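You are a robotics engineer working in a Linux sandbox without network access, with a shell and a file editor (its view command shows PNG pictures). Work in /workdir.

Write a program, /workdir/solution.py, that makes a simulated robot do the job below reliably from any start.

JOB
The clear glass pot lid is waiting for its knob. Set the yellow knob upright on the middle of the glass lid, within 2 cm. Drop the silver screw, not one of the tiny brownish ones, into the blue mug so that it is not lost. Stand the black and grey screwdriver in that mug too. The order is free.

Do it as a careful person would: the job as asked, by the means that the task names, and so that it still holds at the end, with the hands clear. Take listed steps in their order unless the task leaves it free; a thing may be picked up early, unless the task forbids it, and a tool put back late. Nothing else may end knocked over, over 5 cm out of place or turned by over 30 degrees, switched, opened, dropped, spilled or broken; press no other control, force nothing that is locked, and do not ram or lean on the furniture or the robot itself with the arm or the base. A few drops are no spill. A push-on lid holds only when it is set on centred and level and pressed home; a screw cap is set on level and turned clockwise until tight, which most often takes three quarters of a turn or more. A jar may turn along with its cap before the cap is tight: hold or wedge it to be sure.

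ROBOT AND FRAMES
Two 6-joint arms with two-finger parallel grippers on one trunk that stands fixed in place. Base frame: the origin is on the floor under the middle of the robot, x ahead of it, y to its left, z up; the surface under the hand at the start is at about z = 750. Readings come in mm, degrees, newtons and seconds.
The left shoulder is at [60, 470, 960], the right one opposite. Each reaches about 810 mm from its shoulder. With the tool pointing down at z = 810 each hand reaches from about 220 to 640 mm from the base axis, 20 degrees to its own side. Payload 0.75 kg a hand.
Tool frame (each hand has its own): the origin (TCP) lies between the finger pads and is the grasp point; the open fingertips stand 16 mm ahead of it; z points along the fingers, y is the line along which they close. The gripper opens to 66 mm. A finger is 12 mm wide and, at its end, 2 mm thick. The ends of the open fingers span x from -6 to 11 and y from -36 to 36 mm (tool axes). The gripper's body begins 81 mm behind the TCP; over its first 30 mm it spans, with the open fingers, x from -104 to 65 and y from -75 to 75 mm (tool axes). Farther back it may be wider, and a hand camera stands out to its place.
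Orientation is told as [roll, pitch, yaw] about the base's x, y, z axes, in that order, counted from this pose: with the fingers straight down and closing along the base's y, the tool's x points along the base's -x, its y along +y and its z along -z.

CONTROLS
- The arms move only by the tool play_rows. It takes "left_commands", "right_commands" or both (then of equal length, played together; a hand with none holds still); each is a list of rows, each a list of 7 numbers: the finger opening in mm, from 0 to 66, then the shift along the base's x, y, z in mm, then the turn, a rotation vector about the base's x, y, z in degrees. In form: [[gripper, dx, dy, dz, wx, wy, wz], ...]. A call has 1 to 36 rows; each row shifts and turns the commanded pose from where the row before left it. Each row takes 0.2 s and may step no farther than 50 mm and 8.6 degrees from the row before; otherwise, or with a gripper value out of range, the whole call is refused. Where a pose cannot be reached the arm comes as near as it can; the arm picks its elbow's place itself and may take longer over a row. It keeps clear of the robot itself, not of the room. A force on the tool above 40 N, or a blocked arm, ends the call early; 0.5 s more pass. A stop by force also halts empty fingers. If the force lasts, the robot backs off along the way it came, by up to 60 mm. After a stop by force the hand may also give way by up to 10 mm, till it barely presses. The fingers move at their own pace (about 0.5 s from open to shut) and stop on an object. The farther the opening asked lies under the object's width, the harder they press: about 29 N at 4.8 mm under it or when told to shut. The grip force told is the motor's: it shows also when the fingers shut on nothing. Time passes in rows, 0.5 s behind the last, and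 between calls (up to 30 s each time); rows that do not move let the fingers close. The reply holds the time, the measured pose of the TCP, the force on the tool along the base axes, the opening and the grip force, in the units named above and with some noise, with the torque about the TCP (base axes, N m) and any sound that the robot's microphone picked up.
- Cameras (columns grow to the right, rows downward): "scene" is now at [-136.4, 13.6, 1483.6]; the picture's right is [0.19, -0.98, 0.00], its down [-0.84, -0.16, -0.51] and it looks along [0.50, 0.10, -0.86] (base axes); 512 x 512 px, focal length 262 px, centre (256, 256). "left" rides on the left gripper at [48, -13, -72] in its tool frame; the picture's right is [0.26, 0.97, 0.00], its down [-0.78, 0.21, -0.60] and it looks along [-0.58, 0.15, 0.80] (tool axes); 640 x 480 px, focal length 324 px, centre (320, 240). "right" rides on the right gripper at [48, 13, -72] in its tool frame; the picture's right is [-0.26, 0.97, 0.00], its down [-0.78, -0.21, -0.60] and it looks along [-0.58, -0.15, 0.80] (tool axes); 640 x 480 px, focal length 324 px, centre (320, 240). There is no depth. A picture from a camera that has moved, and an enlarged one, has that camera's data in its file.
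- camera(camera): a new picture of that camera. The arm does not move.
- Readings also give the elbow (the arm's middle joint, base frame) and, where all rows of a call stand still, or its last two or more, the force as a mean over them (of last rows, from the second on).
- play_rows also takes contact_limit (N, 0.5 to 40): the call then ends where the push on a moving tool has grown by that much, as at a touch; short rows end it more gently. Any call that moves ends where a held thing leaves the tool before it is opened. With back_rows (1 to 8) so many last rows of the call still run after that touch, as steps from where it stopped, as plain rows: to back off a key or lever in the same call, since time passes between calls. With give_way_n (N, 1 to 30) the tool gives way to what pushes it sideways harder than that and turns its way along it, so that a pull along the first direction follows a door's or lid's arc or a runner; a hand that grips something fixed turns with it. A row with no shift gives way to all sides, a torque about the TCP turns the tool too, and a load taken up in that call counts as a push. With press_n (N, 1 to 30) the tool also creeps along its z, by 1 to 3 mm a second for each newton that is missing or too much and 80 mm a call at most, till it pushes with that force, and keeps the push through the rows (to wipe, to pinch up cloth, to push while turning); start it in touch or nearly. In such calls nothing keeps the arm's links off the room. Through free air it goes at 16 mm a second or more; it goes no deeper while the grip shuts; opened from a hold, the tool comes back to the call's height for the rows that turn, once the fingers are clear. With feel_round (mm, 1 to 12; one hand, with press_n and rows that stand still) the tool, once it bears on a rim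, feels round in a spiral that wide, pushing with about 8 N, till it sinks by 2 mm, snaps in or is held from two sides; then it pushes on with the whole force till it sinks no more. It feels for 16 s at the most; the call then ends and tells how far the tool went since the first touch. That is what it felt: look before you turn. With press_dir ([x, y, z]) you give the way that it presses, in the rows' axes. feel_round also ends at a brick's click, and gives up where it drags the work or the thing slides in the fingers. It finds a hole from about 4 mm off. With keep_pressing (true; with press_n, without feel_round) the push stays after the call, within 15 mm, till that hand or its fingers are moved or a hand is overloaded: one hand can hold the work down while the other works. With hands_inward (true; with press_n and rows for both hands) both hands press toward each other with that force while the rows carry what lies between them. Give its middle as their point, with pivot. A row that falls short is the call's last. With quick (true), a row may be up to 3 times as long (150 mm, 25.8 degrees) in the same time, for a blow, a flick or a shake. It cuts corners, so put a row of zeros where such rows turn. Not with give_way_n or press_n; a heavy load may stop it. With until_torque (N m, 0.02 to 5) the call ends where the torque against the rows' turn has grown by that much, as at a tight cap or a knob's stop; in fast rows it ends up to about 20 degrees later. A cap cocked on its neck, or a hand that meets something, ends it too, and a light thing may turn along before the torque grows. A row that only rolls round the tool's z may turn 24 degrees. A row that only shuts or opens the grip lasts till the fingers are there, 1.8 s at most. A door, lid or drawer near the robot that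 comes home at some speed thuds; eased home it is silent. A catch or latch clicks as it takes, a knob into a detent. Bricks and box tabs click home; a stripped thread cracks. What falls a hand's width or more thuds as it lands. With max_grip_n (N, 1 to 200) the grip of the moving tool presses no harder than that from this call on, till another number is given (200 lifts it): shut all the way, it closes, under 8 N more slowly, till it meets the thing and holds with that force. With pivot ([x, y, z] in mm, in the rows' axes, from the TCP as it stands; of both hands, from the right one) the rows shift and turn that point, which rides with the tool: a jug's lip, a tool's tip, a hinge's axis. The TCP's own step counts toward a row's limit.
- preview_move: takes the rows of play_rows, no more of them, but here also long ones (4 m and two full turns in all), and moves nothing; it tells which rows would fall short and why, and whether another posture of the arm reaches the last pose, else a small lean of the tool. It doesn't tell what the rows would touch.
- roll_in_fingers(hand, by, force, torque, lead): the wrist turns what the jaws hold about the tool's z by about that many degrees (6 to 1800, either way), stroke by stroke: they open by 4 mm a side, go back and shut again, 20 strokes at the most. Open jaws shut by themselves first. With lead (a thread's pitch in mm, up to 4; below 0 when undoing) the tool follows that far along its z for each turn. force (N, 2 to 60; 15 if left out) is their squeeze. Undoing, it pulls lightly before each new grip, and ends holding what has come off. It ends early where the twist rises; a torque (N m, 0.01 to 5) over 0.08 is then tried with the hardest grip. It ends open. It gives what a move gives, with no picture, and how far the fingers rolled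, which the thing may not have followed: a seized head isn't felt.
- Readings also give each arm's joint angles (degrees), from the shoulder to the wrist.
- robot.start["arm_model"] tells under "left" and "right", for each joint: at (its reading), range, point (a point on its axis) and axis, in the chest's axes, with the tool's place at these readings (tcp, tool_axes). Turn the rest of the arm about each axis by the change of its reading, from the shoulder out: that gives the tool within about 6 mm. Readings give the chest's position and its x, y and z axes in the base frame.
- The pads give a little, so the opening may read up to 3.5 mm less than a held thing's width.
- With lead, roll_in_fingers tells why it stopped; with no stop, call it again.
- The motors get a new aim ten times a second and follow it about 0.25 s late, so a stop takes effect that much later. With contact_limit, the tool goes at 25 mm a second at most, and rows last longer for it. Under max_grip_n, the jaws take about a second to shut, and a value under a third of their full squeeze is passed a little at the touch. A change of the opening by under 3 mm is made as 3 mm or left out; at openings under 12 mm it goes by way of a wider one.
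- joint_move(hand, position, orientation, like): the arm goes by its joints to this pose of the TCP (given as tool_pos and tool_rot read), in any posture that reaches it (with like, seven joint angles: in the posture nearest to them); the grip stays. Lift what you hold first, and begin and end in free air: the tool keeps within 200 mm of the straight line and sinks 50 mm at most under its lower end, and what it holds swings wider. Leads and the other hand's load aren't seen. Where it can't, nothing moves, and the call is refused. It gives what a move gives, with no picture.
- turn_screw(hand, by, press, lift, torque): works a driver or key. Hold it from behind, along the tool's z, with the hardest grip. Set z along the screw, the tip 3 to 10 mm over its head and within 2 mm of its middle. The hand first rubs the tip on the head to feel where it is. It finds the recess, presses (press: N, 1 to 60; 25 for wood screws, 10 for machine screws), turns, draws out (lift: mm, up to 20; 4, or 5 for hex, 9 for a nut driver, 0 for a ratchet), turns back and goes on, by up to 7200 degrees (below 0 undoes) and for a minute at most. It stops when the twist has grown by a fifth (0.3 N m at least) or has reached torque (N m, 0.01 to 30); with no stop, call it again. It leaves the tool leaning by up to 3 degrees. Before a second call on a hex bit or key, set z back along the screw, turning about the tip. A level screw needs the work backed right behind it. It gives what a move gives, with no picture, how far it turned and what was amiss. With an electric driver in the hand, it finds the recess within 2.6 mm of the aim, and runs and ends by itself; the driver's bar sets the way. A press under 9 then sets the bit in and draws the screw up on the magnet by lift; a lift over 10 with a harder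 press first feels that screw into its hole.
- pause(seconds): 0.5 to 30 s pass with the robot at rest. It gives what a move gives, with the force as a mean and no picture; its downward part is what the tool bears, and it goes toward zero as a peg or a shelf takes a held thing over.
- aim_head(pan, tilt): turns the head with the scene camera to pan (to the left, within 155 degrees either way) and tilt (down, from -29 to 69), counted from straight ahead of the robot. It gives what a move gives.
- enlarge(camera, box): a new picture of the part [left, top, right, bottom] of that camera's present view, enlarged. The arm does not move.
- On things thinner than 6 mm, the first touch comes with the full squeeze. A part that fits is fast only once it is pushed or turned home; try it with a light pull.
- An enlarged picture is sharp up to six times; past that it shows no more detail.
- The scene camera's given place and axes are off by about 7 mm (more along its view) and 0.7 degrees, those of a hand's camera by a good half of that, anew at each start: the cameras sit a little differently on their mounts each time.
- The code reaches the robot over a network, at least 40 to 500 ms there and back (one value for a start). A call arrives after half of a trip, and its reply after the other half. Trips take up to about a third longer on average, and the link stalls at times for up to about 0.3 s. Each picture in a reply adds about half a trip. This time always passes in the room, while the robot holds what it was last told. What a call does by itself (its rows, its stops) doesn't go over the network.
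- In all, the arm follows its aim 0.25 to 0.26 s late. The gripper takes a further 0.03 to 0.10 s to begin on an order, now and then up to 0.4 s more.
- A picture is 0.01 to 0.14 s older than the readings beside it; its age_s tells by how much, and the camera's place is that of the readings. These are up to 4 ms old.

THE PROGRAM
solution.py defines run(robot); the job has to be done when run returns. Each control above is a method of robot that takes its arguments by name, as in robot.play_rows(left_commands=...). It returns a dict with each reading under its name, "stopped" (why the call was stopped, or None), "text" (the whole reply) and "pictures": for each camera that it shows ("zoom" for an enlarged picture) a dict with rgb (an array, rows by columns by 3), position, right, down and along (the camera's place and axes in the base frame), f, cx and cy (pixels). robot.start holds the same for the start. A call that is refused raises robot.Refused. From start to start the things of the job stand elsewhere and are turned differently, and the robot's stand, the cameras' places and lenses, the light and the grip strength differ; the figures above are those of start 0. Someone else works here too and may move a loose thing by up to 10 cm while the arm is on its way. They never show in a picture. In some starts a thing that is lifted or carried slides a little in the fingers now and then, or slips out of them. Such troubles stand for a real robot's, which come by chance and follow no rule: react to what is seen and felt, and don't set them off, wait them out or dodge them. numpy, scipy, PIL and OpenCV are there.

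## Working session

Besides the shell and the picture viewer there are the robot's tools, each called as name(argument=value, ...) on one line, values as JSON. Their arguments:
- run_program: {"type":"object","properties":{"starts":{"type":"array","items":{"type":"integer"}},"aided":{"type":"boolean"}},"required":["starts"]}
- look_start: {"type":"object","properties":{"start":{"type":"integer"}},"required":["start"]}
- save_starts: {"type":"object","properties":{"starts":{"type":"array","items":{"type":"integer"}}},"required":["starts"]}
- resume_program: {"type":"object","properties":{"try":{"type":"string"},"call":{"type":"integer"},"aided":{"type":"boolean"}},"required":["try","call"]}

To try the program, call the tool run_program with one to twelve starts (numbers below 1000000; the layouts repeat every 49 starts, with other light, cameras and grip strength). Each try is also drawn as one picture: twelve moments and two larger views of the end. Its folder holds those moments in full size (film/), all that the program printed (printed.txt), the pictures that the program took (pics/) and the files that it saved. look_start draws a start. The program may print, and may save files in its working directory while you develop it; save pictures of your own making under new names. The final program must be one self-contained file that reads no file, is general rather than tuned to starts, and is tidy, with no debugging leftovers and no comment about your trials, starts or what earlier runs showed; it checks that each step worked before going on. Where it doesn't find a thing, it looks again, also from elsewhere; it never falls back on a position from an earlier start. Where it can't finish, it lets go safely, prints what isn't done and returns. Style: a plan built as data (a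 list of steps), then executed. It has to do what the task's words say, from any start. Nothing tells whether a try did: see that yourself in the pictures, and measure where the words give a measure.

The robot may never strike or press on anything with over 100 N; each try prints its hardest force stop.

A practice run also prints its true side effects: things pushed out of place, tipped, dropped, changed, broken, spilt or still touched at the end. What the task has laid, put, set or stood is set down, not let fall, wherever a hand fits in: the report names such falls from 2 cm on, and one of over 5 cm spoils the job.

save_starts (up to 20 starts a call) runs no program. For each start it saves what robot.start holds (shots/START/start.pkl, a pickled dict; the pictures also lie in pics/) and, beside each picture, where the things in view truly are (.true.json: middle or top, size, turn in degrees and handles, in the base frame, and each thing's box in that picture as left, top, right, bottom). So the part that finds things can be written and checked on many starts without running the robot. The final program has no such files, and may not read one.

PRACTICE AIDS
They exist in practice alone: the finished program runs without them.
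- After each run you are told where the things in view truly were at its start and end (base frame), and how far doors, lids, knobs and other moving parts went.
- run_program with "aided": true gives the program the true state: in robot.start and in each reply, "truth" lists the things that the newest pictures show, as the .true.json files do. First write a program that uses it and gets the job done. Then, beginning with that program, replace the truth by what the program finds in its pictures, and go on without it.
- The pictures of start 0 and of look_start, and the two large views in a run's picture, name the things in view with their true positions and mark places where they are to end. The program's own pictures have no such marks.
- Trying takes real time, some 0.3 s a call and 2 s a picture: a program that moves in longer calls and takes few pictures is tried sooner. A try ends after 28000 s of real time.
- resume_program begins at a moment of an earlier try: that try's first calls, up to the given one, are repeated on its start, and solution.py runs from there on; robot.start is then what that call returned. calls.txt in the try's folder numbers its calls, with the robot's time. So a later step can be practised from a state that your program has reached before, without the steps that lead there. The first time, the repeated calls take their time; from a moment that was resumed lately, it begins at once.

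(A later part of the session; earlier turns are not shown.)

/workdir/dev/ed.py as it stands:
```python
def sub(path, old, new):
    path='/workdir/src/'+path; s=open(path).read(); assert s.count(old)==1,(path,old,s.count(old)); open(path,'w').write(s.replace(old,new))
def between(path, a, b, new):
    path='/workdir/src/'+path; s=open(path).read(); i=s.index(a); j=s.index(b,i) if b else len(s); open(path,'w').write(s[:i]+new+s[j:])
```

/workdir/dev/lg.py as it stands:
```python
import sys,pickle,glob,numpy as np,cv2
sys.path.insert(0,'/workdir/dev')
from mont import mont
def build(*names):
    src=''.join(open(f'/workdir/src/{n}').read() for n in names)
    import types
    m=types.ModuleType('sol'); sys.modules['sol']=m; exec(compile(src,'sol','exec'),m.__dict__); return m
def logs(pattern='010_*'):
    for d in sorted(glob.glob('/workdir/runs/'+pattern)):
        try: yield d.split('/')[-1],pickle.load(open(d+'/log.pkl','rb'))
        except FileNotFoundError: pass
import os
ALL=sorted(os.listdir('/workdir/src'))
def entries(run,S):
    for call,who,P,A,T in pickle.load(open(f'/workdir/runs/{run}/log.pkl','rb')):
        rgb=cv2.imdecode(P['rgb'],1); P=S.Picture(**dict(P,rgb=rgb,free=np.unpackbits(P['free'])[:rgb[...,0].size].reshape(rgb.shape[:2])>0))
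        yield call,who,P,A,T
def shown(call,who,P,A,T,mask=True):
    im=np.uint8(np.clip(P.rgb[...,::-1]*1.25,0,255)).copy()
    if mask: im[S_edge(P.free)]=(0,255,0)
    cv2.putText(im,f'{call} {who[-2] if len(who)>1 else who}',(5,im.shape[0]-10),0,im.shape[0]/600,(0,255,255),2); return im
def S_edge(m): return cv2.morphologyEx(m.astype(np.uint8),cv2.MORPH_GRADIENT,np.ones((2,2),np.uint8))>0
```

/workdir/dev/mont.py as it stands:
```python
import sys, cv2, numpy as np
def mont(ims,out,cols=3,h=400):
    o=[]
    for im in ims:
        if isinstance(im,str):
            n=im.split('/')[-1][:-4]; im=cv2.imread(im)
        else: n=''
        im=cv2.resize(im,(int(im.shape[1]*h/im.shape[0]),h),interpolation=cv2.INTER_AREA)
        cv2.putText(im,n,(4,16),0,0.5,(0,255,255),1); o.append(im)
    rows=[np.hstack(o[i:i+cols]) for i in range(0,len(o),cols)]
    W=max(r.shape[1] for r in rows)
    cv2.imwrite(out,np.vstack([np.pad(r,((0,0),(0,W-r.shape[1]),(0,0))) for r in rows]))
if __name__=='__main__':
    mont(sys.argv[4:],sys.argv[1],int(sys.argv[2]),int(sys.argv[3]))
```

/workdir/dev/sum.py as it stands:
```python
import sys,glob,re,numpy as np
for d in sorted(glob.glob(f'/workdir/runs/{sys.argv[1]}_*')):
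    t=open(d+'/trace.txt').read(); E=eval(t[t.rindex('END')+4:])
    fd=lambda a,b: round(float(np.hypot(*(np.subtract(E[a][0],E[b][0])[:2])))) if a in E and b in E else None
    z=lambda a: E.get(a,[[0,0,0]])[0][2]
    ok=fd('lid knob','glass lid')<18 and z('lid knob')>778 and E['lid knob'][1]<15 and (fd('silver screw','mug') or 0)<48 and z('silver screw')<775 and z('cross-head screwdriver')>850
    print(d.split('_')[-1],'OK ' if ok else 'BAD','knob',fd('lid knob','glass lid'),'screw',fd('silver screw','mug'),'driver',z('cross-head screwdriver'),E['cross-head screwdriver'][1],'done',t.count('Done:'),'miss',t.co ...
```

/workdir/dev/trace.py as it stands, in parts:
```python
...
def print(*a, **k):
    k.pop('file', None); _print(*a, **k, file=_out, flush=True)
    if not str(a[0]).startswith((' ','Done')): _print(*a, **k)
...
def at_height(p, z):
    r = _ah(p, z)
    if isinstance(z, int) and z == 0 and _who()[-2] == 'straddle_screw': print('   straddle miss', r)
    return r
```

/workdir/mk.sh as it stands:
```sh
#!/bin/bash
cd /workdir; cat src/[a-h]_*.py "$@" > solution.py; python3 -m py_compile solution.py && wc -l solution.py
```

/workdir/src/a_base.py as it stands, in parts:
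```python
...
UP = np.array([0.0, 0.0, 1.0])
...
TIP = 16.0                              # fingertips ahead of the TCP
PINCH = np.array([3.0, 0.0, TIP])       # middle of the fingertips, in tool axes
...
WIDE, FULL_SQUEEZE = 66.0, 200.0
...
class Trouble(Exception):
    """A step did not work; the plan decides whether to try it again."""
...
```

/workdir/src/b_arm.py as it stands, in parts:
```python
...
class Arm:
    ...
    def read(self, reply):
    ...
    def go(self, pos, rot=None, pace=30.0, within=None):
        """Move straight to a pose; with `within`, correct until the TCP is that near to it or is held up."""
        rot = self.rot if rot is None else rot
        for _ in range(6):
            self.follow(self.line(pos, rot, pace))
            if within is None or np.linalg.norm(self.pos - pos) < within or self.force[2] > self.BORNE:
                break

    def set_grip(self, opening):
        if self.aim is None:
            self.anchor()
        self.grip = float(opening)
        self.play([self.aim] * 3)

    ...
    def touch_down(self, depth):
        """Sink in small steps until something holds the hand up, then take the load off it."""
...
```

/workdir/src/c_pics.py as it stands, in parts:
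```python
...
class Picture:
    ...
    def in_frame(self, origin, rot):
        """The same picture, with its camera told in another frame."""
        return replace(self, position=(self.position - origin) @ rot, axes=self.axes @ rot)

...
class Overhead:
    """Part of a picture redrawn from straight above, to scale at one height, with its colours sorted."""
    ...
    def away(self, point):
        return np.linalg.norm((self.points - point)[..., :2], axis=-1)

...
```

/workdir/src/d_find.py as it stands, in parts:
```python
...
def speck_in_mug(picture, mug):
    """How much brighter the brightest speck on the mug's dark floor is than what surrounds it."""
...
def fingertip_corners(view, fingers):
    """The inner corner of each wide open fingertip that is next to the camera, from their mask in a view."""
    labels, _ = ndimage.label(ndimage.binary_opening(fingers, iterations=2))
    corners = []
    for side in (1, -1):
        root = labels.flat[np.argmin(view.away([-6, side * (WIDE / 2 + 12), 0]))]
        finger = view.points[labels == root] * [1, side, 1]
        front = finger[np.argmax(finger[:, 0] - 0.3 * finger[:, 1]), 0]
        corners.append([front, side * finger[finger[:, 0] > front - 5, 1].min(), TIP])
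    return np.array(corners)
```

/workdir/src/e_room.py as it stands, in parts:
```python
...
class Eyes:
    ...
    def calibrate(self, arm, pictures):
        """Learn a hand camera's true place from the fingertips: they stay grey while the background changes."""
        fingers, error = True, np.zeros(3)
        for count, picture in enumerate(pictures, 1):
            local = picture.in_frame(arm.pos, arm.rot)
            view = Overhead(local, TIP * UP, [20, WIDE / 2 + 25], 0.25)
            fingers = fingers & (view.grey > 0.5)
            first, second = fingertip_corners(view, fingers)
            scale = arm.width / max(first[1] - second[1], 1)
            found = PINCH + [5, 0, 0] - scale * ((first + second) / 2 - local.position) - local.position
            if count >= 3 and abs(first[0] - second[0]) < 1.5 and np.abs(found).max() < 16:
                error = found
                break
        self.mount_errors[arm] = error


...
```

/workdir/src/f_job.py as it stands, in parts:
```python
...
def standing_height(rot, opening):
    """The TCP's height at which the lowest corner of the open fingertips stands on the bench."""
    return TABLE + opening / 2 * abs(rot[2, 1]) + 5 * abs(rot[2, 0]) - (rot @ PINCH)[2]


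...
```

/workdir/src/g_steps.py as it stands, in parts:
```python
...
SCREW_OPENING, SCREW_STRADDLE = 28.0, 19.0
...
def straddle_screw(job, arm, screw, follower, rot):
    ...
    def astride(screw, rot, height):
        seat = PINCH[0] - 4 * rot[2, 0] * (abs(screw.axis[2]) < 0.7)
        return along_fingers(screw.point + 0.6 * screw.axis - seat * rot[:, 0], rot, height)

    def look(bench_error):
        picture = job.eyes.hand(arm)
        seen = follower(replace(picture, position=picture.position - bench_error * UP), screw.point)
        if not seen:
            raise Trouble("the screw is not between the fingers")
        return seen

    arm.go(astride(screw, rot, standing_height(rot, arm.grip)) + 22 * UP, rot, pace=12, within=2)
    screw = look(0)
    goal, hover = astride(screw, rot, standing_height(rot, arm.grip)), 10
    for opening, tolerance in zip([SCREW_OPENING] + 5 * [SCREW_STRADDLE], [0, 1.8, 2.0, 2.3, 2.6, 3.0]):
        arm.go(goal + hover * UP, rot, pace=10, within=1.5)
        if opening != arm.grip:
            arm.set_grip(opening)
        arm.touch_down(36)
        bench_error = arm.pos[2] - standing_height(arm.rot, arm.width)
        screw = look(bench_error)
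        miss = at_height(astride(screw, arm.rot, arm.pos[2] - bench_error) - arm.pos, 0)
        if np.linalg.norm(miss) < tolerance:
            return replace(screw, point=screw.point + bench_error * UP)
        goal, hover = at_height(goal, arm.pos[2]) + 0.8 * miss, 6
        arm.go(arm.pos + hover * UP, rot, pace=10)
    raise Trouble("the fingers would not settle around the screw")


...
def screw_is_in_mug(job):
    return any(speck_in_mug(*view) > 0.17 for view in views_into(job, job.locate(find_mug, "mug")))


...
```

```bash
cd /workdir && sed -n 1,45p dev/trace.py; cat > dev/cal.py <<'E'
import sys; sys.path.insert(0,'/workdir/dev')
from lg import *
from scipy import ndimage
S=build(*ALL)
ims=[]
for run in sys.argv[1:]:
  for name in ('left',):
    fingers=True; n=0
    for call,who,P,A,T in entries(run,S):
        if 'calibrate' not in who or A['name']!=name: continue
        n+=1
        local=P.in_frame(A['pos'],A['rot'])
        view=S.Overhead(local,S.TIP*S.UP,[20,58],0.25)
        fingers=fingers&(view.grey>0.5)
        c=S.fingertip_corners(view,fingers)
        print(run,call,c[:,:2].round(1).tolist(),round(view.wood,2))
        if n in (1,3,6):
            im=np.uint8(np.clip(view.rgb[...,::-1]*1.5,0,255)).copy(); im[S_edge(fingers)]=(0,255,0); ims.append(im[::-1,::-1].copy())
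mont(ims,'/workdir/view/a.png',3,220)
E
python3 dev/cal.py 024_start2 021_start25
```

```text
import pickle, traceback
np.set_printoptions(precision=1, suppress=True, linewidth=200)
LOG, TRUTH, CALLS, STEPS = [], {}, [0], []
_print, _out = print, open('trace.txt', 'w')
def print(*a, **k):
    k.pop('file', None); _print(*a, **k, file=_out, flush=True)
    if not str(a[0]).startswith((' ','Done')): _print(*a, **k)
class Spy:
    def __init__(self, robot): self._r = robot; self.start = robot.start; self.Refused = robot.Refused; self._note(robot.start)
    def _note(self, r):
        for t in r.get('truth') or []:
            old = TRUTH.get(t['name']); TRUTH[t['name']] = t
            if old and t['name'] != 'tiny screw' and (np.linalg.norm(np.subtract(old['centre'], t['centre'])) > 2.5 or abs(old.get('tilt',0)-t.get('tilt',0)) > 5):
                print(f"      [{CALLS[0]}] true {t['name']} {t['centre']} yaw {t.get('yaw')} tilt {t.get('tilt')}")
    def __getattr__(self, name):
        f = getattr(self._r, name)
        def call(**k):
            CALLS[0] += 1; r = f(**k); self._note(r)
            if r.get('stopped'): print(f"      [{CALLS[0]}] stopped", r['stopped'][:80], {k: r[k] for k in r if k.endswith(('t_force', 'tool_pos', 'angles'))})
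            if 'ound' in r.get('text', ''): print(f"      [{CALLS[0]}]", [l for l in r['text'].splitlines() if 'ound' in l])
            return r
        return call
def _wrap(owner, name, after):
    f = getattr(owner, name) if not isinstance(owner, dict) else owner[name]
    def g(*a, **k):
        r = f(*a, **k); after(r, *a); return r
    owner.__setitem__(name, g) if isinstance(owner, dict) else setattr(owner, name, g)
def _who(): return [f.name for f in traceback.extract_stack() if f.name not in ('g', 'call', '<lambda>', '_who', '_pic')][-3:]
def _pic(p, arm=None):
    ok, jpg = cv2.imencode('.png', p.rgb)
    LOG.append((CALLS[0], _who(), dict(p.__dict__, rgb=jpg, free=np.packbits(p.free)), arm and (arm.name, arm.pos, arm.rot, arm.width), dict(TRUTH)))
_wrap(Eyes, 'head', lambda r, *a: _pic(r))
_wrap(Eyes, 'hand', lambda r, s, arm: _pic(r, arm))
def _show(name):
    def after(r, *a):
        if _who()[-2] not in ('room', 'find_screw_closely'): print(f"   [{CALLS[0]}] {name}", r and f"{r.point} ax {r.axis} s{r.score:.2f} v{r.in_view:.2f}")
    return after
for _n in ('find_knob', 'find_lid', 'find_mug', 'find_driver', 'find_screw', 'find_screw_closely', 'find_held_driver'): _wrap(globals(), _n, _show(_n))
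_wrap(Job, 'choose', lambda r, s, arm, *a: print(f"   choose {arm.name}", r and f'{r[0]:.1f} {np.array(r[1])}'))
_wrap(Arm, 'touch_down', lambda r, arm, *a: print(f"   [{CALLS[0]}] touch {r} {arm.pos} z/lag/F", *STEPS[-7:]) or STEPS.clear())
_wrap(Arm, 'set_grip', lambda r, arm, g: print(f"   [{CALLS[0]}] grip {arm.name} {g:.0f} -> {arm.width} at {arm.pos}"))
_wrap(globals(), 'upright_frame', lambda r, job, arm, h: print(f'   upright yaw {r[0]:.0f} az {bearing(h - arm.chain.shoulder):.0f}'))
_wrap(globals(), 'speck_in_mug', lambda r, *a: print(f'   [{CALLS[0]}] speck {r:.3f}'))Traceback (most recent call last):
  File "/workdir/dev/cal.py", line 10, in <module>
    if 'calibrate' not in who or A['name']!=name: continue
                                 ~^^^^^^^^
TypeError: tuple indices must be integers or slices, not str
```

```bash
cd /workdir && sed -i "s/A\['name'\]/A[0]/; s/A\['pos'\],A\['rot'\]/A[1],A[2]/" dev/cal.py && python3 dev/cal.py 024_start2 021_start25
```

```text
024_start2 9 [[20.0, 33.5], [20.0, 58.0]] 0.56
024_start2 11 [[13.5, 29.0], [20.0, 58.0]] 0.55
024_start2 13 [[13.2, 29.0], [20.0, 58.0]] 0.52
024_start2 15 [[12.8, 29.0], [20.0, 58.0]] 0.46
024_start2 17 [[12.5, 29.2], [20.0, 58.0]] 0.49
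024_start2 19 [[12.5, 29.2], [20.0, 58.0]] 0.51
024_start2 21 [[12.5, 29.2], [20.0, 58.0]] 0.54
024_start2 23 [[12.5, 29.2], [20.0, 58.0]] 0.54
024_start2 25 [[12.5, 29.2], [20.0, 58.0]] 0.61
024_start2 27 [[12.5, 29.2], [20.0, 58.0]] 0.62
021_start25 9 [[20.0, 26.5], [11.2, -30.0]] 0.58
021_start25 11 [[9.8, 37.0], [11.2, -30.2]] 0.57
021_start25 13 [[9.5, 37.0], [11.2, -30.2]] 0.55
021_start25 15 [[9.2, 37.0], [11.2, -30.2]] 0.44
021_start25 17 [[9.2, 37.0], [11.0, -30.8]] 0.51
021_start25 19 [[9.2, 37.0], [11.0, -31.5]] 0.55
021_start25 21 [[9.2, 37.0], [11.0, -31.5]] 0.56
021_start25 23 [[9.2, 37.0], [10.8, -31.5]] 0.55
021_start25 25 [[9.2, 37.0], [10.5, -31.5]] 0.59
```

View /workdir/view/a.png

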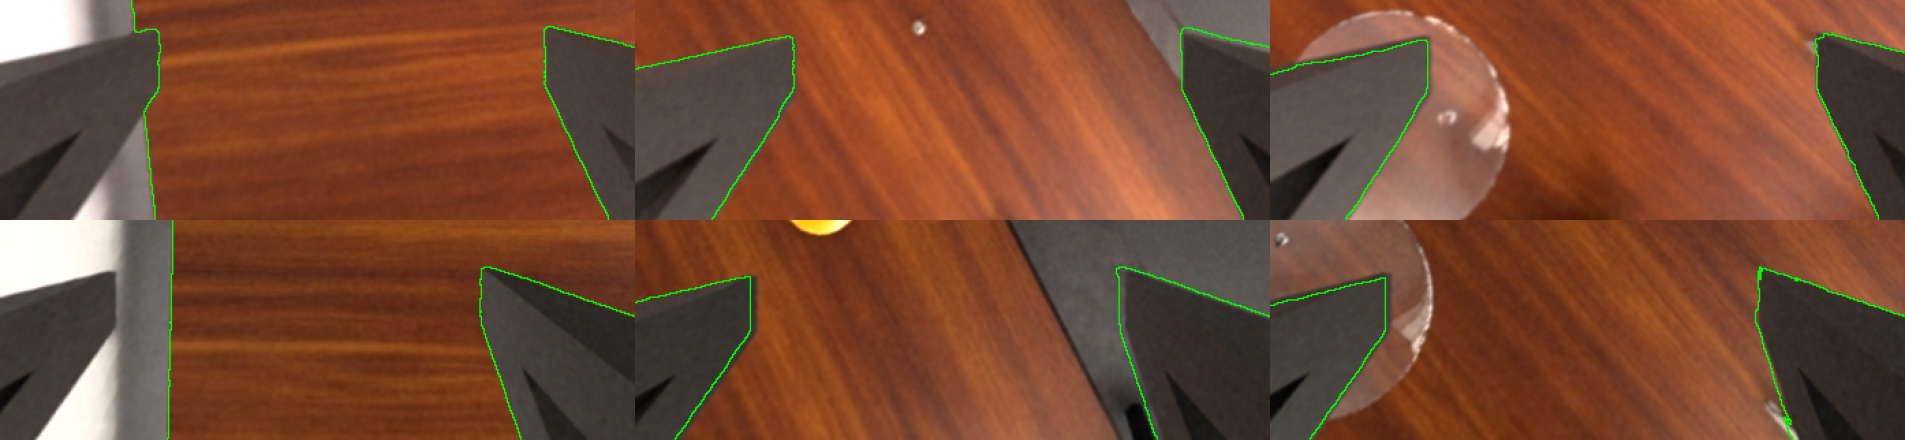

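```bash
cd /workdir && python3 - <<'E'
import sys; sys.path.insert(0,'dev')
from ed import *
import inspect,ed
print(inspect.getsource(ed))
E
python3 - <<'E'
p='/workdir/src/d_find.py'; s=open(p).read()
s=s.replace("""        root = labels.flat[np.argmin(view.away([-6, side * (WIDE / 2 + 12), 0]))]
        finger = view.points[labels == root] * [1, side, 1]
""","""        sizes = np.bincount(labels[side * view.points[..., 1] > WIDE / 2], minlength=2)
        finger = view.points[labels == 1 + np.argmax(sizes[1:])] * [1, side, 1]
        if not len(finger):
            return None
""")
s=s.replace('''"""The inner corner of each wide open fingertip that is next to the camera, from their mask in a view."""''','''"""The inner corner of each wide open fingertip that is next to the camera, from their mask, or None."""''')
open(p,'w').write(s)
E
cat > dev/cal2.py <<'E'
import sys,glob; sys.path.insert(0,'/workdir/dev')
from lg import *
S=build(*ALL)
seen=set()
for d in sorted(glob.glob('/workdir/runs/0[12]*/log.pkl'))[::-1]:
  run=d.split('/')[-2]; st=run.split('_')[1]
  if st in seen: continue
  try: E=[e for e in entries(run,S) if 'calibrate' in e[1]]
  except Exception as e: continue
  if not E: continue
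  seen.add(st); out=[]
  for name in ('left','right'):
    fingers=True; n=0; r=[]
    for call,who,P,A,T in E:
        if A[0]!=name: continue
        n+=1
        local=P.in_frame(A[1],A[2])
        view=S.Overhead(local,S.TIP*S.UP,[20,58],0.25)
        fingers=fingers&(view.grey>0.5)
        if n==3:
            a,b=S.fingertip_corners(view,fingers)
            out.append(f'{name[0]} dx {a[0]-b[0]:5.1f} x {(a[0]+b[0])/2:5.1f} y {(a[1]+b[1])/2:5.1f} w {a[1]-b[1]:5.1f}')
  print(st,*out,sep=' | ')
E
python3 dev/cal2.py
```

```text
def sub(path, old, new):
    path='/workdir/src/'+path; s=open(path).read(); assert s.count(old)==1,(path,old,s.count(old)); open(path,'w').write(s.replace(old,new))
def between(path, a, b, new):
    path='/workdir/src/'+path; s=open(path).read(); i=s.index(a); j=s.index(b,i) if b else len(s); open(path,'w').write(s[:i]+new+s[j:])

start7 | l dx  -0.5 x  15.5 y  -2.9 w  73.8 | r dx  -0.2 x   3.6 y   0.8 w  69.5
start4 | l dx  -1.0 x   8.8 y  -2.1 w  65.8 | r dx  -0.5 x   7.2 y   2.8 w  65.0
start3 | l dx   0.0 x  10.2 y  -4.9 w  66.2 | r dx  -0.5 x   7.5 y   2.6 w  65.8
start2 | l dx  -1.5 x  14.0 y  -6.5 w  71.0 | r dx   0.0 x  12.5 y  -2.6 w  61.8
start18 | l dx   0.2 x   4.1 y   4.0 w  72.0 | r dx   0.5 x   7.2 y  -7.2 w  65.5
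start16 | l dx   0.8 x   6.9 y   2.9 w  67.2 | r dx  -1.0 x   6.8 y  -0.8 w  66.0
start12 | l dx  -0.5 x   9.5 y  -2.0 w  66.5 | r dx   0.0 x   6.5 y   1.5 w  62.5
start11 | l dx  -0.2 x  13.4 y  -1.4 w  66.2 | r dx  -0.2 x   5.9 y   1.0 w  68.0
start32 | l dx   1.0 x  13.2 y   1.4 w  60.8 | r dx  -0.2 x  10.4 y  -1.8 w  65.5
start29 | l dx   0.0 x  10.2 y   0.4 w  69.8 | r dx   0.0 x   5.2 y  -1.2 w  60.0
start26 | l dx   0.2 x   6.1 y  -1.2 w  65.0 | r dx   0.0 x   6.8 y   1.2 w  68.5
start5 | l dx  -0.2 x   6.4 y   0.4 w  63.8 | r dx  -0.2 x  11.9 y  -1.6 w  71.8
start30 | l dx   0.2 x  10.1 y   0.2 w  62.0 | r dx  -0.2 x   6.6 y   2.2 w  60.0
start20 | l dx  -0.2 x   1.9 y  -3.9 w  65.8 | r dx  -0.2 x   7.9 y   0.0 w  71.0
start14 | l dx  -0.5 x   8.2 y   2.1 w  67.8 | r dx   0.2 x   8.1 y  -0.6 w  69.8
start10 | l dx  -1.0 x   7.2 y  -4.5 w  64.5 | r dx   0.0 x   9.5 y  -2.8 w  62.0
start1 | l dx  -0.8 x   7.4 y   1.1 w  68.8 | r dx   0.0 x  10.5 y   5.8 w  67.0
start9 | l dx  -1.0 x  10.8 y   1.4 w  68.8 | r dx   0.0 x  11.2 y   2.5 w  63.5
start28 | l dx   0.2 x   7.9 y  -0.5 w  67.0 | r dx   0.0 x   7.5 y  -3.0 w  63.0
start25 | l dx  -1.8 x  10.4 y   3.4 w  67.2 | r dx   0.0 x  11.8 y   0.1 w  69.2
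start15 | l dx  -0.2 x   1.9 y   1.0 w  64.5 | r dx  -0.5 x   6.2 y   1.0 w  65.0
start6 | l dx  -0.2 x   6.6 y   1.9 w  68.2 | r dx   0.0 x   6.8 y   0.2 w  68.5
start27 | l dx   0.0 x   9.5 y   0.0 w  69.5 | r dx   0.0 x   5.2 y  -1.0 w  70.5
start17 | l dx  -0.8 x  10.9 y  -0.9 w  60.8 | r dx  -0.5 x   9.8 y  -3.8 w  64.0
start13 | l dx   0.2 x   8.4 y   0.5 w  64.5 | r dx   0.8 x   8.6 y  -6.5 w  70.0
```

```bash
cd /workdir && python3 - <<'E'
import sys; sys.path.insert(0,'dev')
from ed import *
between('e_room.py','            view = Overhead(local, TIP * UP, [20','        self.mount_errors[arm] = error','''            view = Overhead(local, TIP * UP, [28, WIDE / 2 + 30], 0.25)
            fingers = fingers & (view.grey > 0.5)
            if count < 3 or (corners := fingertip_corners(view, fingers)) is None:
                continue
            askew, gap, _ = corners[0] - corners[1]
            if abs(askew) < 2.6 and abs(gap - arm.width) < 14:
                error = PINCH + [5, 0, 0] - arm.width / gap * (corners.mean(0) - local.position) - local.position
                break
''')
sub('g_steps.py','speck_in_mug(*view) > 0.17','speck_in_mug(*view) > 0.14')
E
sed -i 's/\[20,58\]/[28,63]/' dev/cal2.py; python3 dev/cal2.py | head -30; ./mk.sh dev/trace.py
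```

```text
start7 | l dx  -0.5 x  15.5 y  -2.9 w  73.8 | r dx  -0.2 x   3.6 y   0.8 w  69.5
start4 | l dx  -1.0 x   8.8 y  -2.1 w  65.8 | r dx  -0.5 x   7.2 y   2.8 w  65.0
start3 | l dx   0.0 x  10.2 y  -4.9 w  66.2 | r dx  -0.5 x   7.5 y   2.6 w  65.8
start2 | l dx  -1.5 x  14.0 y  -6.5 w  71.0 | r dx   0.0 x  12.5 y  -2.6 w  61.8
start18 | l dx   0.2 x   4.1 y   4.0 w  72.0 | r dx   0.5 x   7.2 y  -7.2 w  65.5
start16 | l dx   0.8 x   6.9 y   2.9 w  67.2 | r dx  -1.0 x   6.8 y  -0.8 w  66.0
start12 | l dx  -0.5 x   9.5 y  -2.0 w  66.5 | r dx   0.0 x   6.5 y   1.5 w  62.5
start11 | l dx  -0.2 x  13.4 y  -1.4 w  66.2 | r dx  -0.2 x   5.9 y   1.0 w  68.0
start32 | l dx   0.8 x  13.4 y   1.4 w  60.8 | r dx  -0.2 x  10.4 y  -1.8 w  65.5
start29 | l dx   0.2 x  10.4 y   0.4 w  69.8 | r dx   0.0 x   5.2 y  -1.2 w  60.0
start26 | l dx   0.2 x   6.1 y  -1.4 w  65.2 | r dx  -0.2 x   6.6 y   1.2 w  68.5
start5 | l dx  -0.2 x   6.4 y   0.4 w  63.8 | r dx  -0.2 x  11.9 y  -1.6 w  71.8
start30 | l dx   0.2 x  10.1 y   0.2 w  62.0 | r dx  -0.2 x   6.6 y   2.2 w  60.0
start20 | l dx  -0.2 x   1.9 y  -3.9 w  65.8 | r dx  -0.2 x   7.9 y   0.0 w  71.0
start14 | l dx  -0.5 x   8.2 y   2.1 w  67.8 | r dx   0.2 x   8.1 y  -0.6 w  69.8
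start10 | l dx  -1.0 x   7.2 y  -4.5 w  64.5 | r dx   0.0 x   9.5 y  -2.9 w  62.2
start1 | l dx  -0.8 x   7.4 y   1.1 w  68.8 | r dx   0.0 x  10.5 y   5.8 w  67.0
start9 | l dx  -1.0 x  10.8 y   1.4 w  68.8 | r dx   0.0 x  11.2 y   2.5 w  63.5
start28 | l dx   0.2 x   7.9 y  -0.5 w  67.0 | r dx   0.0 x   7.5 y  -3.0 w  63.0
start25 | l dx  -1.8 x  10.4 y   3.4 w  67.2 | r dx   0.0 x  11.8 y   0.1 w  69.2
start15 | l dx  -0.2 x   1.9 y   1.0 w  64.5 | r dx  -0.5 x   6.2 y   1.0 w  65.0
start6 | l dx  -0.2 x   6.6 y   2.0 w  68.5 | r dx   0.0 x   6.8 y   0.2 w  68.5
start27 | l dx   0.0 x   9.5 y   0.0 w  69.5 | r dx   0.2 x   5.1 y  -1.0 w  70.5
start17 | l dx  -0.8 x  10.9 y  -0.9 w  60.8 | r dx  -0.5 x   9.8 y  -3.8 w  64.0
start13 | l dx   0.2 x   8.4 y   0.5 w  64.5 | r dx   0.8 x   8.6 y  -6.5 w  70.0
1441 solution.py
```

```bash
cd /workdir && python3 - <<'E'
import sys; sys.path.insert(0,'dev')
from ed import *
between('g_steps.py','    goal, hover = astride(screw, rot, standing_height(rot, arm.grip)), 10','    raise Trouble("the fingers would not settle','''    goal, hover, bench_error = astride(screw, rot, standing_height(rot, arm.grip)), 10, np.inf
    for opening, tolerance in zip([SCREW_OPENING] + 5 * [SCREW_STRADDLE], [0, 1.8, 2.0, 2.3, 2.6, 3.0]):
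        arm.go(goal + hover * UP, rot, pace=10, within=1.5)
        if opening != arm.grip:
            arm.set_grip(opening)
        arm.touch_down(36)
        felt = arm.pos[2] - standing_height(arm.rot, arm.width)
        on_bench = felt < bench_error + 2.5
        bench_error = felt if on_bench else bench_error
        screw = look(bench_error)
        miss = at_height(astride(screw, arm.rot, arm.pos[2] - felt) - arm.pos, 0)
        if on_bench and np.linalg.norm(miss) < tolerance:
            return replace(screw, point=screw.point + bench_error * UP)
        if opening == SCREW_STRADDLE and abs(miss @ rot[:, 1]) > 7:
            raise Trouble("the screw has got under a finger")
        goal, hover = at_height(goal, arm.pos[2]) + 0.8 * miss, 6
        arm.go(arm.pos + hover * UP, rot, pace=10)
''')
E
./mk.sh dev/trace.py
```

```text
1445 solution.py
```

run_program(starts=[2,0,6,8,13,17,19,21], aided=true)

```text
start 2: the program ran to its end; ended at 455 s after 278 calls; force stops 0; side effects: none; picture: runs/025_start2/film.png
truly, at the start (base frame, mm): lid knob middle [332.0, 211.0, 762.0], turned 159.0 degrees; glass lid middle [587.0, 182.0, 761.0], turned -1.0 degrees; silver screw middle [318.0, 146.0, 757.0], turned 147.0 degrees; mug middle [439.0, -190.0, 797.0], turned 60.0 degrees; cross-head screwdriver middle [350.0, -102.0, 762.0], turned 0.0 degrees; round base cover middle [641.0, -8.0, 848.0], turned -90.0 degrees; black screw middle [641.0, -8.0, 844.0], turned -90.0 degrees; electric pot middle [610.0, -9.0, 802.0], turned -90.0 degrees; pot switch middle [670.0, 73.0, 826.0], turned to -12.0 degrees (shut -12.0, open 12.0)
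truly, at the end (base frame, mm): lid knob middle [590.0, 176.0, 783.0], turned 156.0 degrees; glass lid middle [587.0, 182.0, 761.0], turned -1.0 degrees; silver screw middle [437.0, -211.0, 760.0], turned 142.0 degrees; mug middle [439.0, -190.0, 797.0], turned 60.0 degrees; cross-head screwdriver middle [421.0, -209.0, 869.0], turned -40.0 degrees; power bank middle [516.0, 580.0, 762.0], turned -85.0 degrees; microfibre cloth middle [596.0, -430.0, 772.0], its own corners [[626.0, -342.0, 753.0], [708.0, -510.0, 757.0], [566.0, -510.0, 759.0], [538.0, -350.0, 753.0]], 38% lying open; click pen middle [622.0, 480.0, 758.0], turned -104.0 degrees
truly, parts that move: pot switch turns from -12 (shut) to 12 (open) degrees: -12 at the start, -12 to -12 on the way, -12 at the end; power bank button slides from 0 (shut) to 1 (open) mm: -0 at the start, -0 to -0 on the way, -0 at the end; lid latch turns from 0 (shut) to 60 (open) degrees: -0 at the start, -0 to -0 on the way, -0 at the end

start 0: the program ran to its end; ended at 269 s after 223 calls; force stops 0; side effects: none; picture: runs/025_start0/film.png
truly, at the start (base frame, mm): lid knob middle [293.0, 435.0, 762.0], turned 167.0 degrees; glass lid middle [431.0, 197.0, 761.0], turned -88.0 degrees; silver screw middle [352.0, -23.0, 757.0], turned -56.0 degrees; mug middle [389.0, -221.0, 797.0], turned 7.0 degrees; cross-head screwdriver middle [300.0, -102.0, 762.0], turned 0.0 degrees; round base cover middle [591.0, -8.0, 848.0], turned -90.0 degrees; black screw middle [591.0, -8.0, 844.0], turned -90.0 degrees; electric pot middle [560.0, -9.0, 802.0], turned -90.0 degrees; click pen middle [572.0, 480.0, 758.0], turned -104.0 degrees; lid latch middle [763.0, -159.0, 922.0], turned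 to -0.0 degrees (shut 0.0, open 60.0)
truly, at the end (base frame, mm): lid knob middle [431.0, 192.0, 783.0], turned 153.0 degrees; glass lid middle [431.0, 197.0, 761.0], turned -88.0 degrees; mug middle [389.0, -221.0, 797.0], turned 7.0 degrees; cross-head screwdriver middle [371.0, -232.0, 869.0], turned 2.0 degrees; power bank middle [466.0, 580.0, 762.0], turned -85.0 degrees; microfibre cloth middle [546.0, -430.0, 772.0], its own corners [[576.0, -342.0, 753.0], [658.0, -510.0, 757.0], [516.0, -510.0, 759.0], [488.0, -350.0, 753.0]], 38% lying open; click pen middle [572.0, 480.0, 758.0], turned -104.0 degrees
truly, parts that move: lid latch turns from 0 (shut) to 60 (open) degrees: -0 at the start, -0 to -0 on the way, -0 at the end; power bank button slides from 0 (shut) to 1 (open) mm: -0 at the start, -0 to -0 on the way, -0 at the end; pen button slides from 0 (shut) to 5 (open) mm: -0 at the start, -0 to -0 on the way, -0 at the end

start 6: the program ran to its end; ended at 412 s after 317 calls; force stops 0; side effects: none; picture: runs/025_start6/film.png
truly, at the start (base frame, mm): lid knob middle [414.0, 359.0, 762.0], turned -146.0 degrees; glass lid middle [571.0, 204.0, 761.0], turned 4.0 degrees; mug middle [510.0, -158.0, 797.0], turned -90.0 degrees; cross-head screwdriver middle [400.0, -152.0, 762.0], turned 0.0 degrees; round base cover middle [691.0, -58.0, 848.0], turned -90.0 degrees; electric pot middle [660.0, -59.0, 802.0], turned -90.0 degrees; pot switch middle [720.0, 23.0, 826.0], turned to -12.0 degrees (shut -12.0, open 12.0)
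truly, at the end (base frame, mm): lid knob middle [574.0, 200.0, 783.0], turned 147.0 degrees; glass lid middle [571.0, 204.0, 761.0], turned 4.0 degrees; silver screw middle [532.0, -128.0, 760.0], turned 121.0 degrees; mug middle [510.0, -158.0, 797.0], turned -90.0 degrees; cross-head screwdriver middle [513.0, -149.0, 869.0], turned -5.0 degrees; power bank middle [566.0, 529.0, 762.0], turned -85.0 degrees
truly, parts that move: pot switch turns from -12 (shut) to 12 (open) degrees: -12 at the start, -12 to -12 on the way, -12 at the end; power bank button slides from 0 (shut) to 1 (open) mm: -0 at the start, -0 to -0 on the way, -0 at the end; pen button slides from 0 (shut) to 5 (open) mm: -0 at the start, -0 to -0 on the way, -0 at the end; cook lever slides from 0 (shut) to 12 (open) mm: -0 at the start, -0 to -0 on the way, -0 at the end; lid latch turns from 0 (shut) to 60 (open) degrees: -0 at the start, -0 to -0 on the way, -0 at the end

start 8: the program ran to its end; ended at 390 s after 298 calls; force stops 0; side effects: none; picture: runs/025_start8/film.png
truly, at the start (base frame, mm): lid knob middle [416.0, 455.0, 762.0], turned -48.0 degrees; glass lid middle [561.0, 265.0, 761.0], turned -125.0 degrees; silver screw middle [348.0, 248.0, 757.0], turned 57.0 degrees; mug middle [469.0, -165.0, 797.0], turned 149.0 degrees; cross-head screwdriver middle [350.0, -52.0, 762.0], turned 0.0 degrees; round base cover middle [641.0, 42.0, 848.0], turned -90.0 degrees; electric pot middle [610.0, 41.0, 802.0], turned -90.0 degrees; pot switch middle [670.0, 123.0, 826.0], turned to -12.0 degrees (shut -12.0, open 12.0)
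truly, at the end (base frame, mm): lid knob middle [559.0, 262.0, 783.0], turned -18.0 degrees; glass lid middle [561.0, 265.0, 761.0], turned -125.0 degrees; silver screw middle [486.0, -175.0, 760.0], turned -39.0 degrees; mug middle [469.0, -165.0, 797.0], turned 150.0 degrees; cross-head screwdriver middle [486.0, -141.0, 872.0], turned -9.0 degrees; power bank middle [516.0, 630.0, 762.0], turned -85.0 degrees; microfibre cloth middle [596.0, -380.0, 772.0], its own corners [[626.0, -292.0, 753.0], [708.0, -460.0, 757.0], [566.0, -460.0, 759.0], [538.0, -300.0, 753.0]], 38% lying open; click pen middle [622.0, 530.0, 758.0], turned -104.0 degrees
truly, parts that move: pot switch turns from -12 (shut) to 12 (open) degrees: -12 at the start, -12 to -12 on the way, -12 at the end; power bank button slides from 0 (shut) to 1 (open) mm: -0 at the start, -0 to -0 on the way, -0 at the end; pen button slides from 0 (shut) to 5 (open) mm: -0 at the start, -0 to -0 on the way, -0 at the end; lid latch turns from 0 (shut) to 60 (open) degrees: -0 at the start, -0 to -0 on the way, -0 at the end; rice cooker lid turns from 0 (shut) to 93 (open) degrees: -0 at the start, -0 to -0 on the way, -0 at the end

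start 13: the program ran to its end; ended at 314 s after 302 calls; force stops 0; side effects: none; picture: runs/025_start13/film.png
truly, at the start (base frame, mm): lid knob middle [216.0, 297.0, 762.0], turned -62.0 degrees; glass lid middle [508.0, 198.0, 761.0], turned -1.0 degrees; silver screw middle [260.0, 118.0, 757.0], turned -110.0 degrees; mug middle [445.0, -178.0, 797.0], turned 139.0 degrees; cross-head screwdriver middle [300.0, -102.0, 762.0], turned 0.0 degrees; round base cover middle [591.0, -8.0, 848.0], turned -90.0 degrees; electric pot middle [560.0, -9.0, 802.0], turned -90.0 degrees
truly, at the end (base frame, mm): lid knob middle [517.0, 198.0, 783.0], turned 150.0 degrees; glass lid middle [508.0, 198.0, 761.0], turned -1.0 degrees; mug middle [446.0, -179.0, 797.0], turned 139.0 degrees; cross-head screwdriver middle [477.0, -166.0, 865.0], turned -48.0 degrees; power bank middle [466.0, 579.0, 762.0], turned -85.0 degrees; microfibre cloth middle [546.0, -430.0, 772.0], its own corners [[576.0, -342.0, 753.0], [658.0, -510.0, 757.0], [516.0, -511.0, 759.0], [488.0, -350.0, 753.0]], 38% lying open; click pen middle [572.0, 480.0, 758.0], turned -104.0 degrees
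truly, parts that move: power bank button slides from 0 (shut) to 1 (open) mm: -0 at the start, -0 to -0 on the way, -0 at the end; pen button slides from 0 (shut) to 5 (open) mm: -0 at the start, -0 to -0 on the way, -0 at the end; lid latch turns from 0 (shut) to 60 (open) degrees: -0 at the start, -0 to -0 on the way, -0 at the end; rice cooker lid turns from 0 (shut) to 93 (open) degrees: -0 at the start, -0 to -0 on the way, -0 at the end; cook lever slides from 0 (shut) to 12 (open) mm: -0 at the start, -0 to -0 on the way, -0 at the end

start 17: the program ran to its end; ended at 408 s after 279 calls; force stops 0; side effects: none; picture: runs/025_start17/film.png
truly, at the start (base frame, mm): lid knob middle [308.0, 375.0, 762.0], turned -10.0 degrees; glass lid middle [683.0, 260.0, 761.0], turned -91.0 degrees; silver screw middle [478.0, 106.0, 757.0], turned -96.0 degrees; mug middle [558.0, -168.0, 797.0], turned -75.0 degrees; cross-head screwdriver middle [400.0, -52.0, 762.0], turned 0.0 degrees; round base cover middle [691.0, 42.0, 848.0], turned -90.0 degrees; electric pot middle [660.0, 41.0, 802.0], turned -90.0 degrees
truly, at the end (base frame, mm): lid knob middle [682.0, 257.0, 783.0], turned -14.0 degrees; glass lid middle [683.0, 260.0, 761.0], turned -91.0 degrees; silver screw middle [568.0, -132.0, 760.0], turned 88.0 degrees; mug middle [558.0, -168.0, 797.0], turned -75.0 degrees; cross-head screwdriver middle [547.0, -154.0, 869.0], turned -12.0 degrees; power bank middle [566.0, 629.0, 762.0], turned -85.0 degrees
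truly, parts that move: power bank button slides from 0 (shut) to 1 (open) mm: -0 at the start, -0 to -0 on the way, -0 at the end; pot switch turns from -12 (shut) to 12 (open) degrees: -12 at the start, -12 to -12 on the way, -12 at the end; cook lever slides from 0 (shut) to 12 (open) mm: -0 at the start, -0 to -0 on the way, -0 at the end; lid latch turns from 0 (shut) to 60 (open) degrees: -0 at the start, -0 to -0 on the way, -0 at the end; rice cooker lid turns from 0 (shut) to 93 (open) degrees: -0 at the start, -0 to -0 on the way, -0 at the end

start 19: the program ran to its end; ended at 479 s after 314 calls; force stops 0; side effects: none; picture: runs/025_start19/film.png
truly, at the start (base frame, mm): lid knob middle [391.0, 382.0, 762.0], turned -132.0 degrees; glass lid middle [612.0, 138.0, 761.0], turned 85.0 degrees; silver screw middle [407.0, 114.0, 757.0], turned 22.0 degrees; mug middle [462.0, -227.0, 797.0], turned -104.0 degrees; cross-head screwdriver middle [350.0, -152.0, 762.0], turned 0.0 degrees; round base cover middle [641.0, -58.0, 848.0], turned -90.0 degrees; pot switch middle [670.0, 23.0, 826.0], turned to -12.0 degrees (shut -12.0, open 12.0); electric pot middle [610.0, -59.0, 802.0], turned -90.0 degrees
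truly, at the end (base frame, mm): lid knob middle [613.0, 138.0, 783.0], turned 147.0 degrees; glass lid middle [612.0, 138.0, 761.0], turned 85.0 degrees; silver screw middle [487.0, -209.0, 760.0], turned 104.0 degrees; mug middle [461.0, -228.0, 797.0], turned -104.0 degrees; cross-head screwdriver middle [448.0, -216.0, 869.0], turned -60.0 degrees; power bank middle [516.0, 530.0, 762.0], turned -85.0 degrees; microfibre cloth middle [596.0, -480.0, 772.0], its own corners [[626.0, -392.0, 753.0], [708.0, -560.0, 757.0], [566.0, -560.0, 759.0], [538.0, -400.0, 753.0]], 38% lying open; click pen middle [622.0, 430.0, 758.0], turned -104.0 degrees
truly, parts that move: pot switch turns from -12 (shut) to 12 (open) degrees: -12 at the start, -12 to -12 on the way, -12 at the end; power bank button slides from 0 (shut) to 1 (open) mm: -0 at the start, -0 to -0 on the way, -0 at the end; cook lever slides from 0 (shut) to 12 (open) mm: -0 at the start, -0 to -0 on the way, -0 at the end; lid latch turns from 0 (shut) to 60 (open) degrees: -0 at the start, -0 to -0 on the way, -0 at the end
Setback: the screw is not where it was.

start 21: the program ran to its end; ended at 392 s after 306 calls; force stops 0; side effects: none; picture: runs/025_start21/film.png
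truly, at the start (base frame, mm): lid knob middle [327.0, 269.0, 762.0], turned -105.0 degrees; glass lid middle [536.0, 204.0, 761.0], turned -169.0 degrees; silver screw middle [350.0, 101.0, 757.0], turned -80.0 degrees; mug middle [448.0, -169.0, 797.0], turned -20.0 degrees; cross-head screwdriver middle [350.0, -102.0, 762.0], turned 0.0 degrees; round base cover middle [641.0, -8.0, 848.0], turned -90.0 degrees
truly, at the end (base frame, mm): lid knob middle [541.0, 205.0, 783.0], turned -29.0 degrees; glass lid middle [536.0, 204.0, 761.0], turned -169.0 degrees; silver screw middle [438.0, -162.0, 760.0], turned -48.0 degrees; mug middle [448.0, -169.0, 797.0], turned -19.0 degrees; cross-head screwdriver middle [421.0, -169.0, 869.0], turned -47.0 degrees; power bank middle [516.0, 580.0, 762.0], turned -85.0 degrees; microfibre cloth middle [596.0, -430.0, 772.0], its own corners [[626.0, -342.0, 753.0], [708.0, -510.0, 757.0], [566.0, -510.0, 759.0], [538.0, -350.0, 753.0]], 38% lying open; click pen middle [622.0, 480.0, 758.0], turned -104.0 degrees
truly, parts that move: power bank button slides from 0 (shut) to 1 (open) mm: -0 at the start, -0 to -0 on the way, -0 at the end; pot switch turns from -12 (shut) to 12 (open) degrees: -12 at the start, -12 to -12 on the way, -12 at the end; lid latch turns from 0 (shut) to 60 (open) degrees: -0 at the start, -0 to -0 on the way, -0 at the end
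```

```bash
cd /workdir && python3 dev/sum.py 025; grep -h "Setback\|NOT" runs/025_*/trace.txt
```

```text
start0 OK  knob 5 screw 21 driver 869.0 180 done 3 miss 0 speck ['0.323'] touch [773, 804, 767, 767, 767, 768, 911]
start13 OK  knob 9 screw 25 driver 865.0 157 done 3 miss 0 speck ['0.555'] touch [772, 797, 772, 768, 768, 770, 897]
start17 OK  knob 3 screw 37 driver 869.0 180 done 3 miss 2 speck ['0.264'] touch [781, 804, 769, 767, 767, 764, 764, 768, 900]
start19 OK  knob 1 screw 32 driver 869.0 180 done 3 miss 0 speck ['0.347'] touch [775, 799, 768, 767, 767, 767, 766, 765, 770, 895]
start2 OK  knob 7 screw 21 driver 869.0 180 done 3 miss 0 speck ['0.425'] touch [777, 801, 767, 767, 767, 763, 763, 765, 890]
start21 OK  knob 5 screw 12 driver 869.0 180 done 3 miss 0 speck ['0.376'] touch [772, 800, 766, 766, 766, 760, 761, 761, 761, 765, 889]
start6 OK  knob 5 screw 37 driver 869.0 180 done 3 miss 0 speck ['0.356'] touch [774, 800, 768, 768, 769, 768, 770, 767, 769, 769, 769, 770, 915]
start8 OK  knob 4 screw 20 driver 872.0 163 done 3 miss 1 speck ['0.288'] touch [773, 800, 767, 767, 768, 767, 766, 767, 767, 770, 911]
Setback: the screw is not where it was.
```

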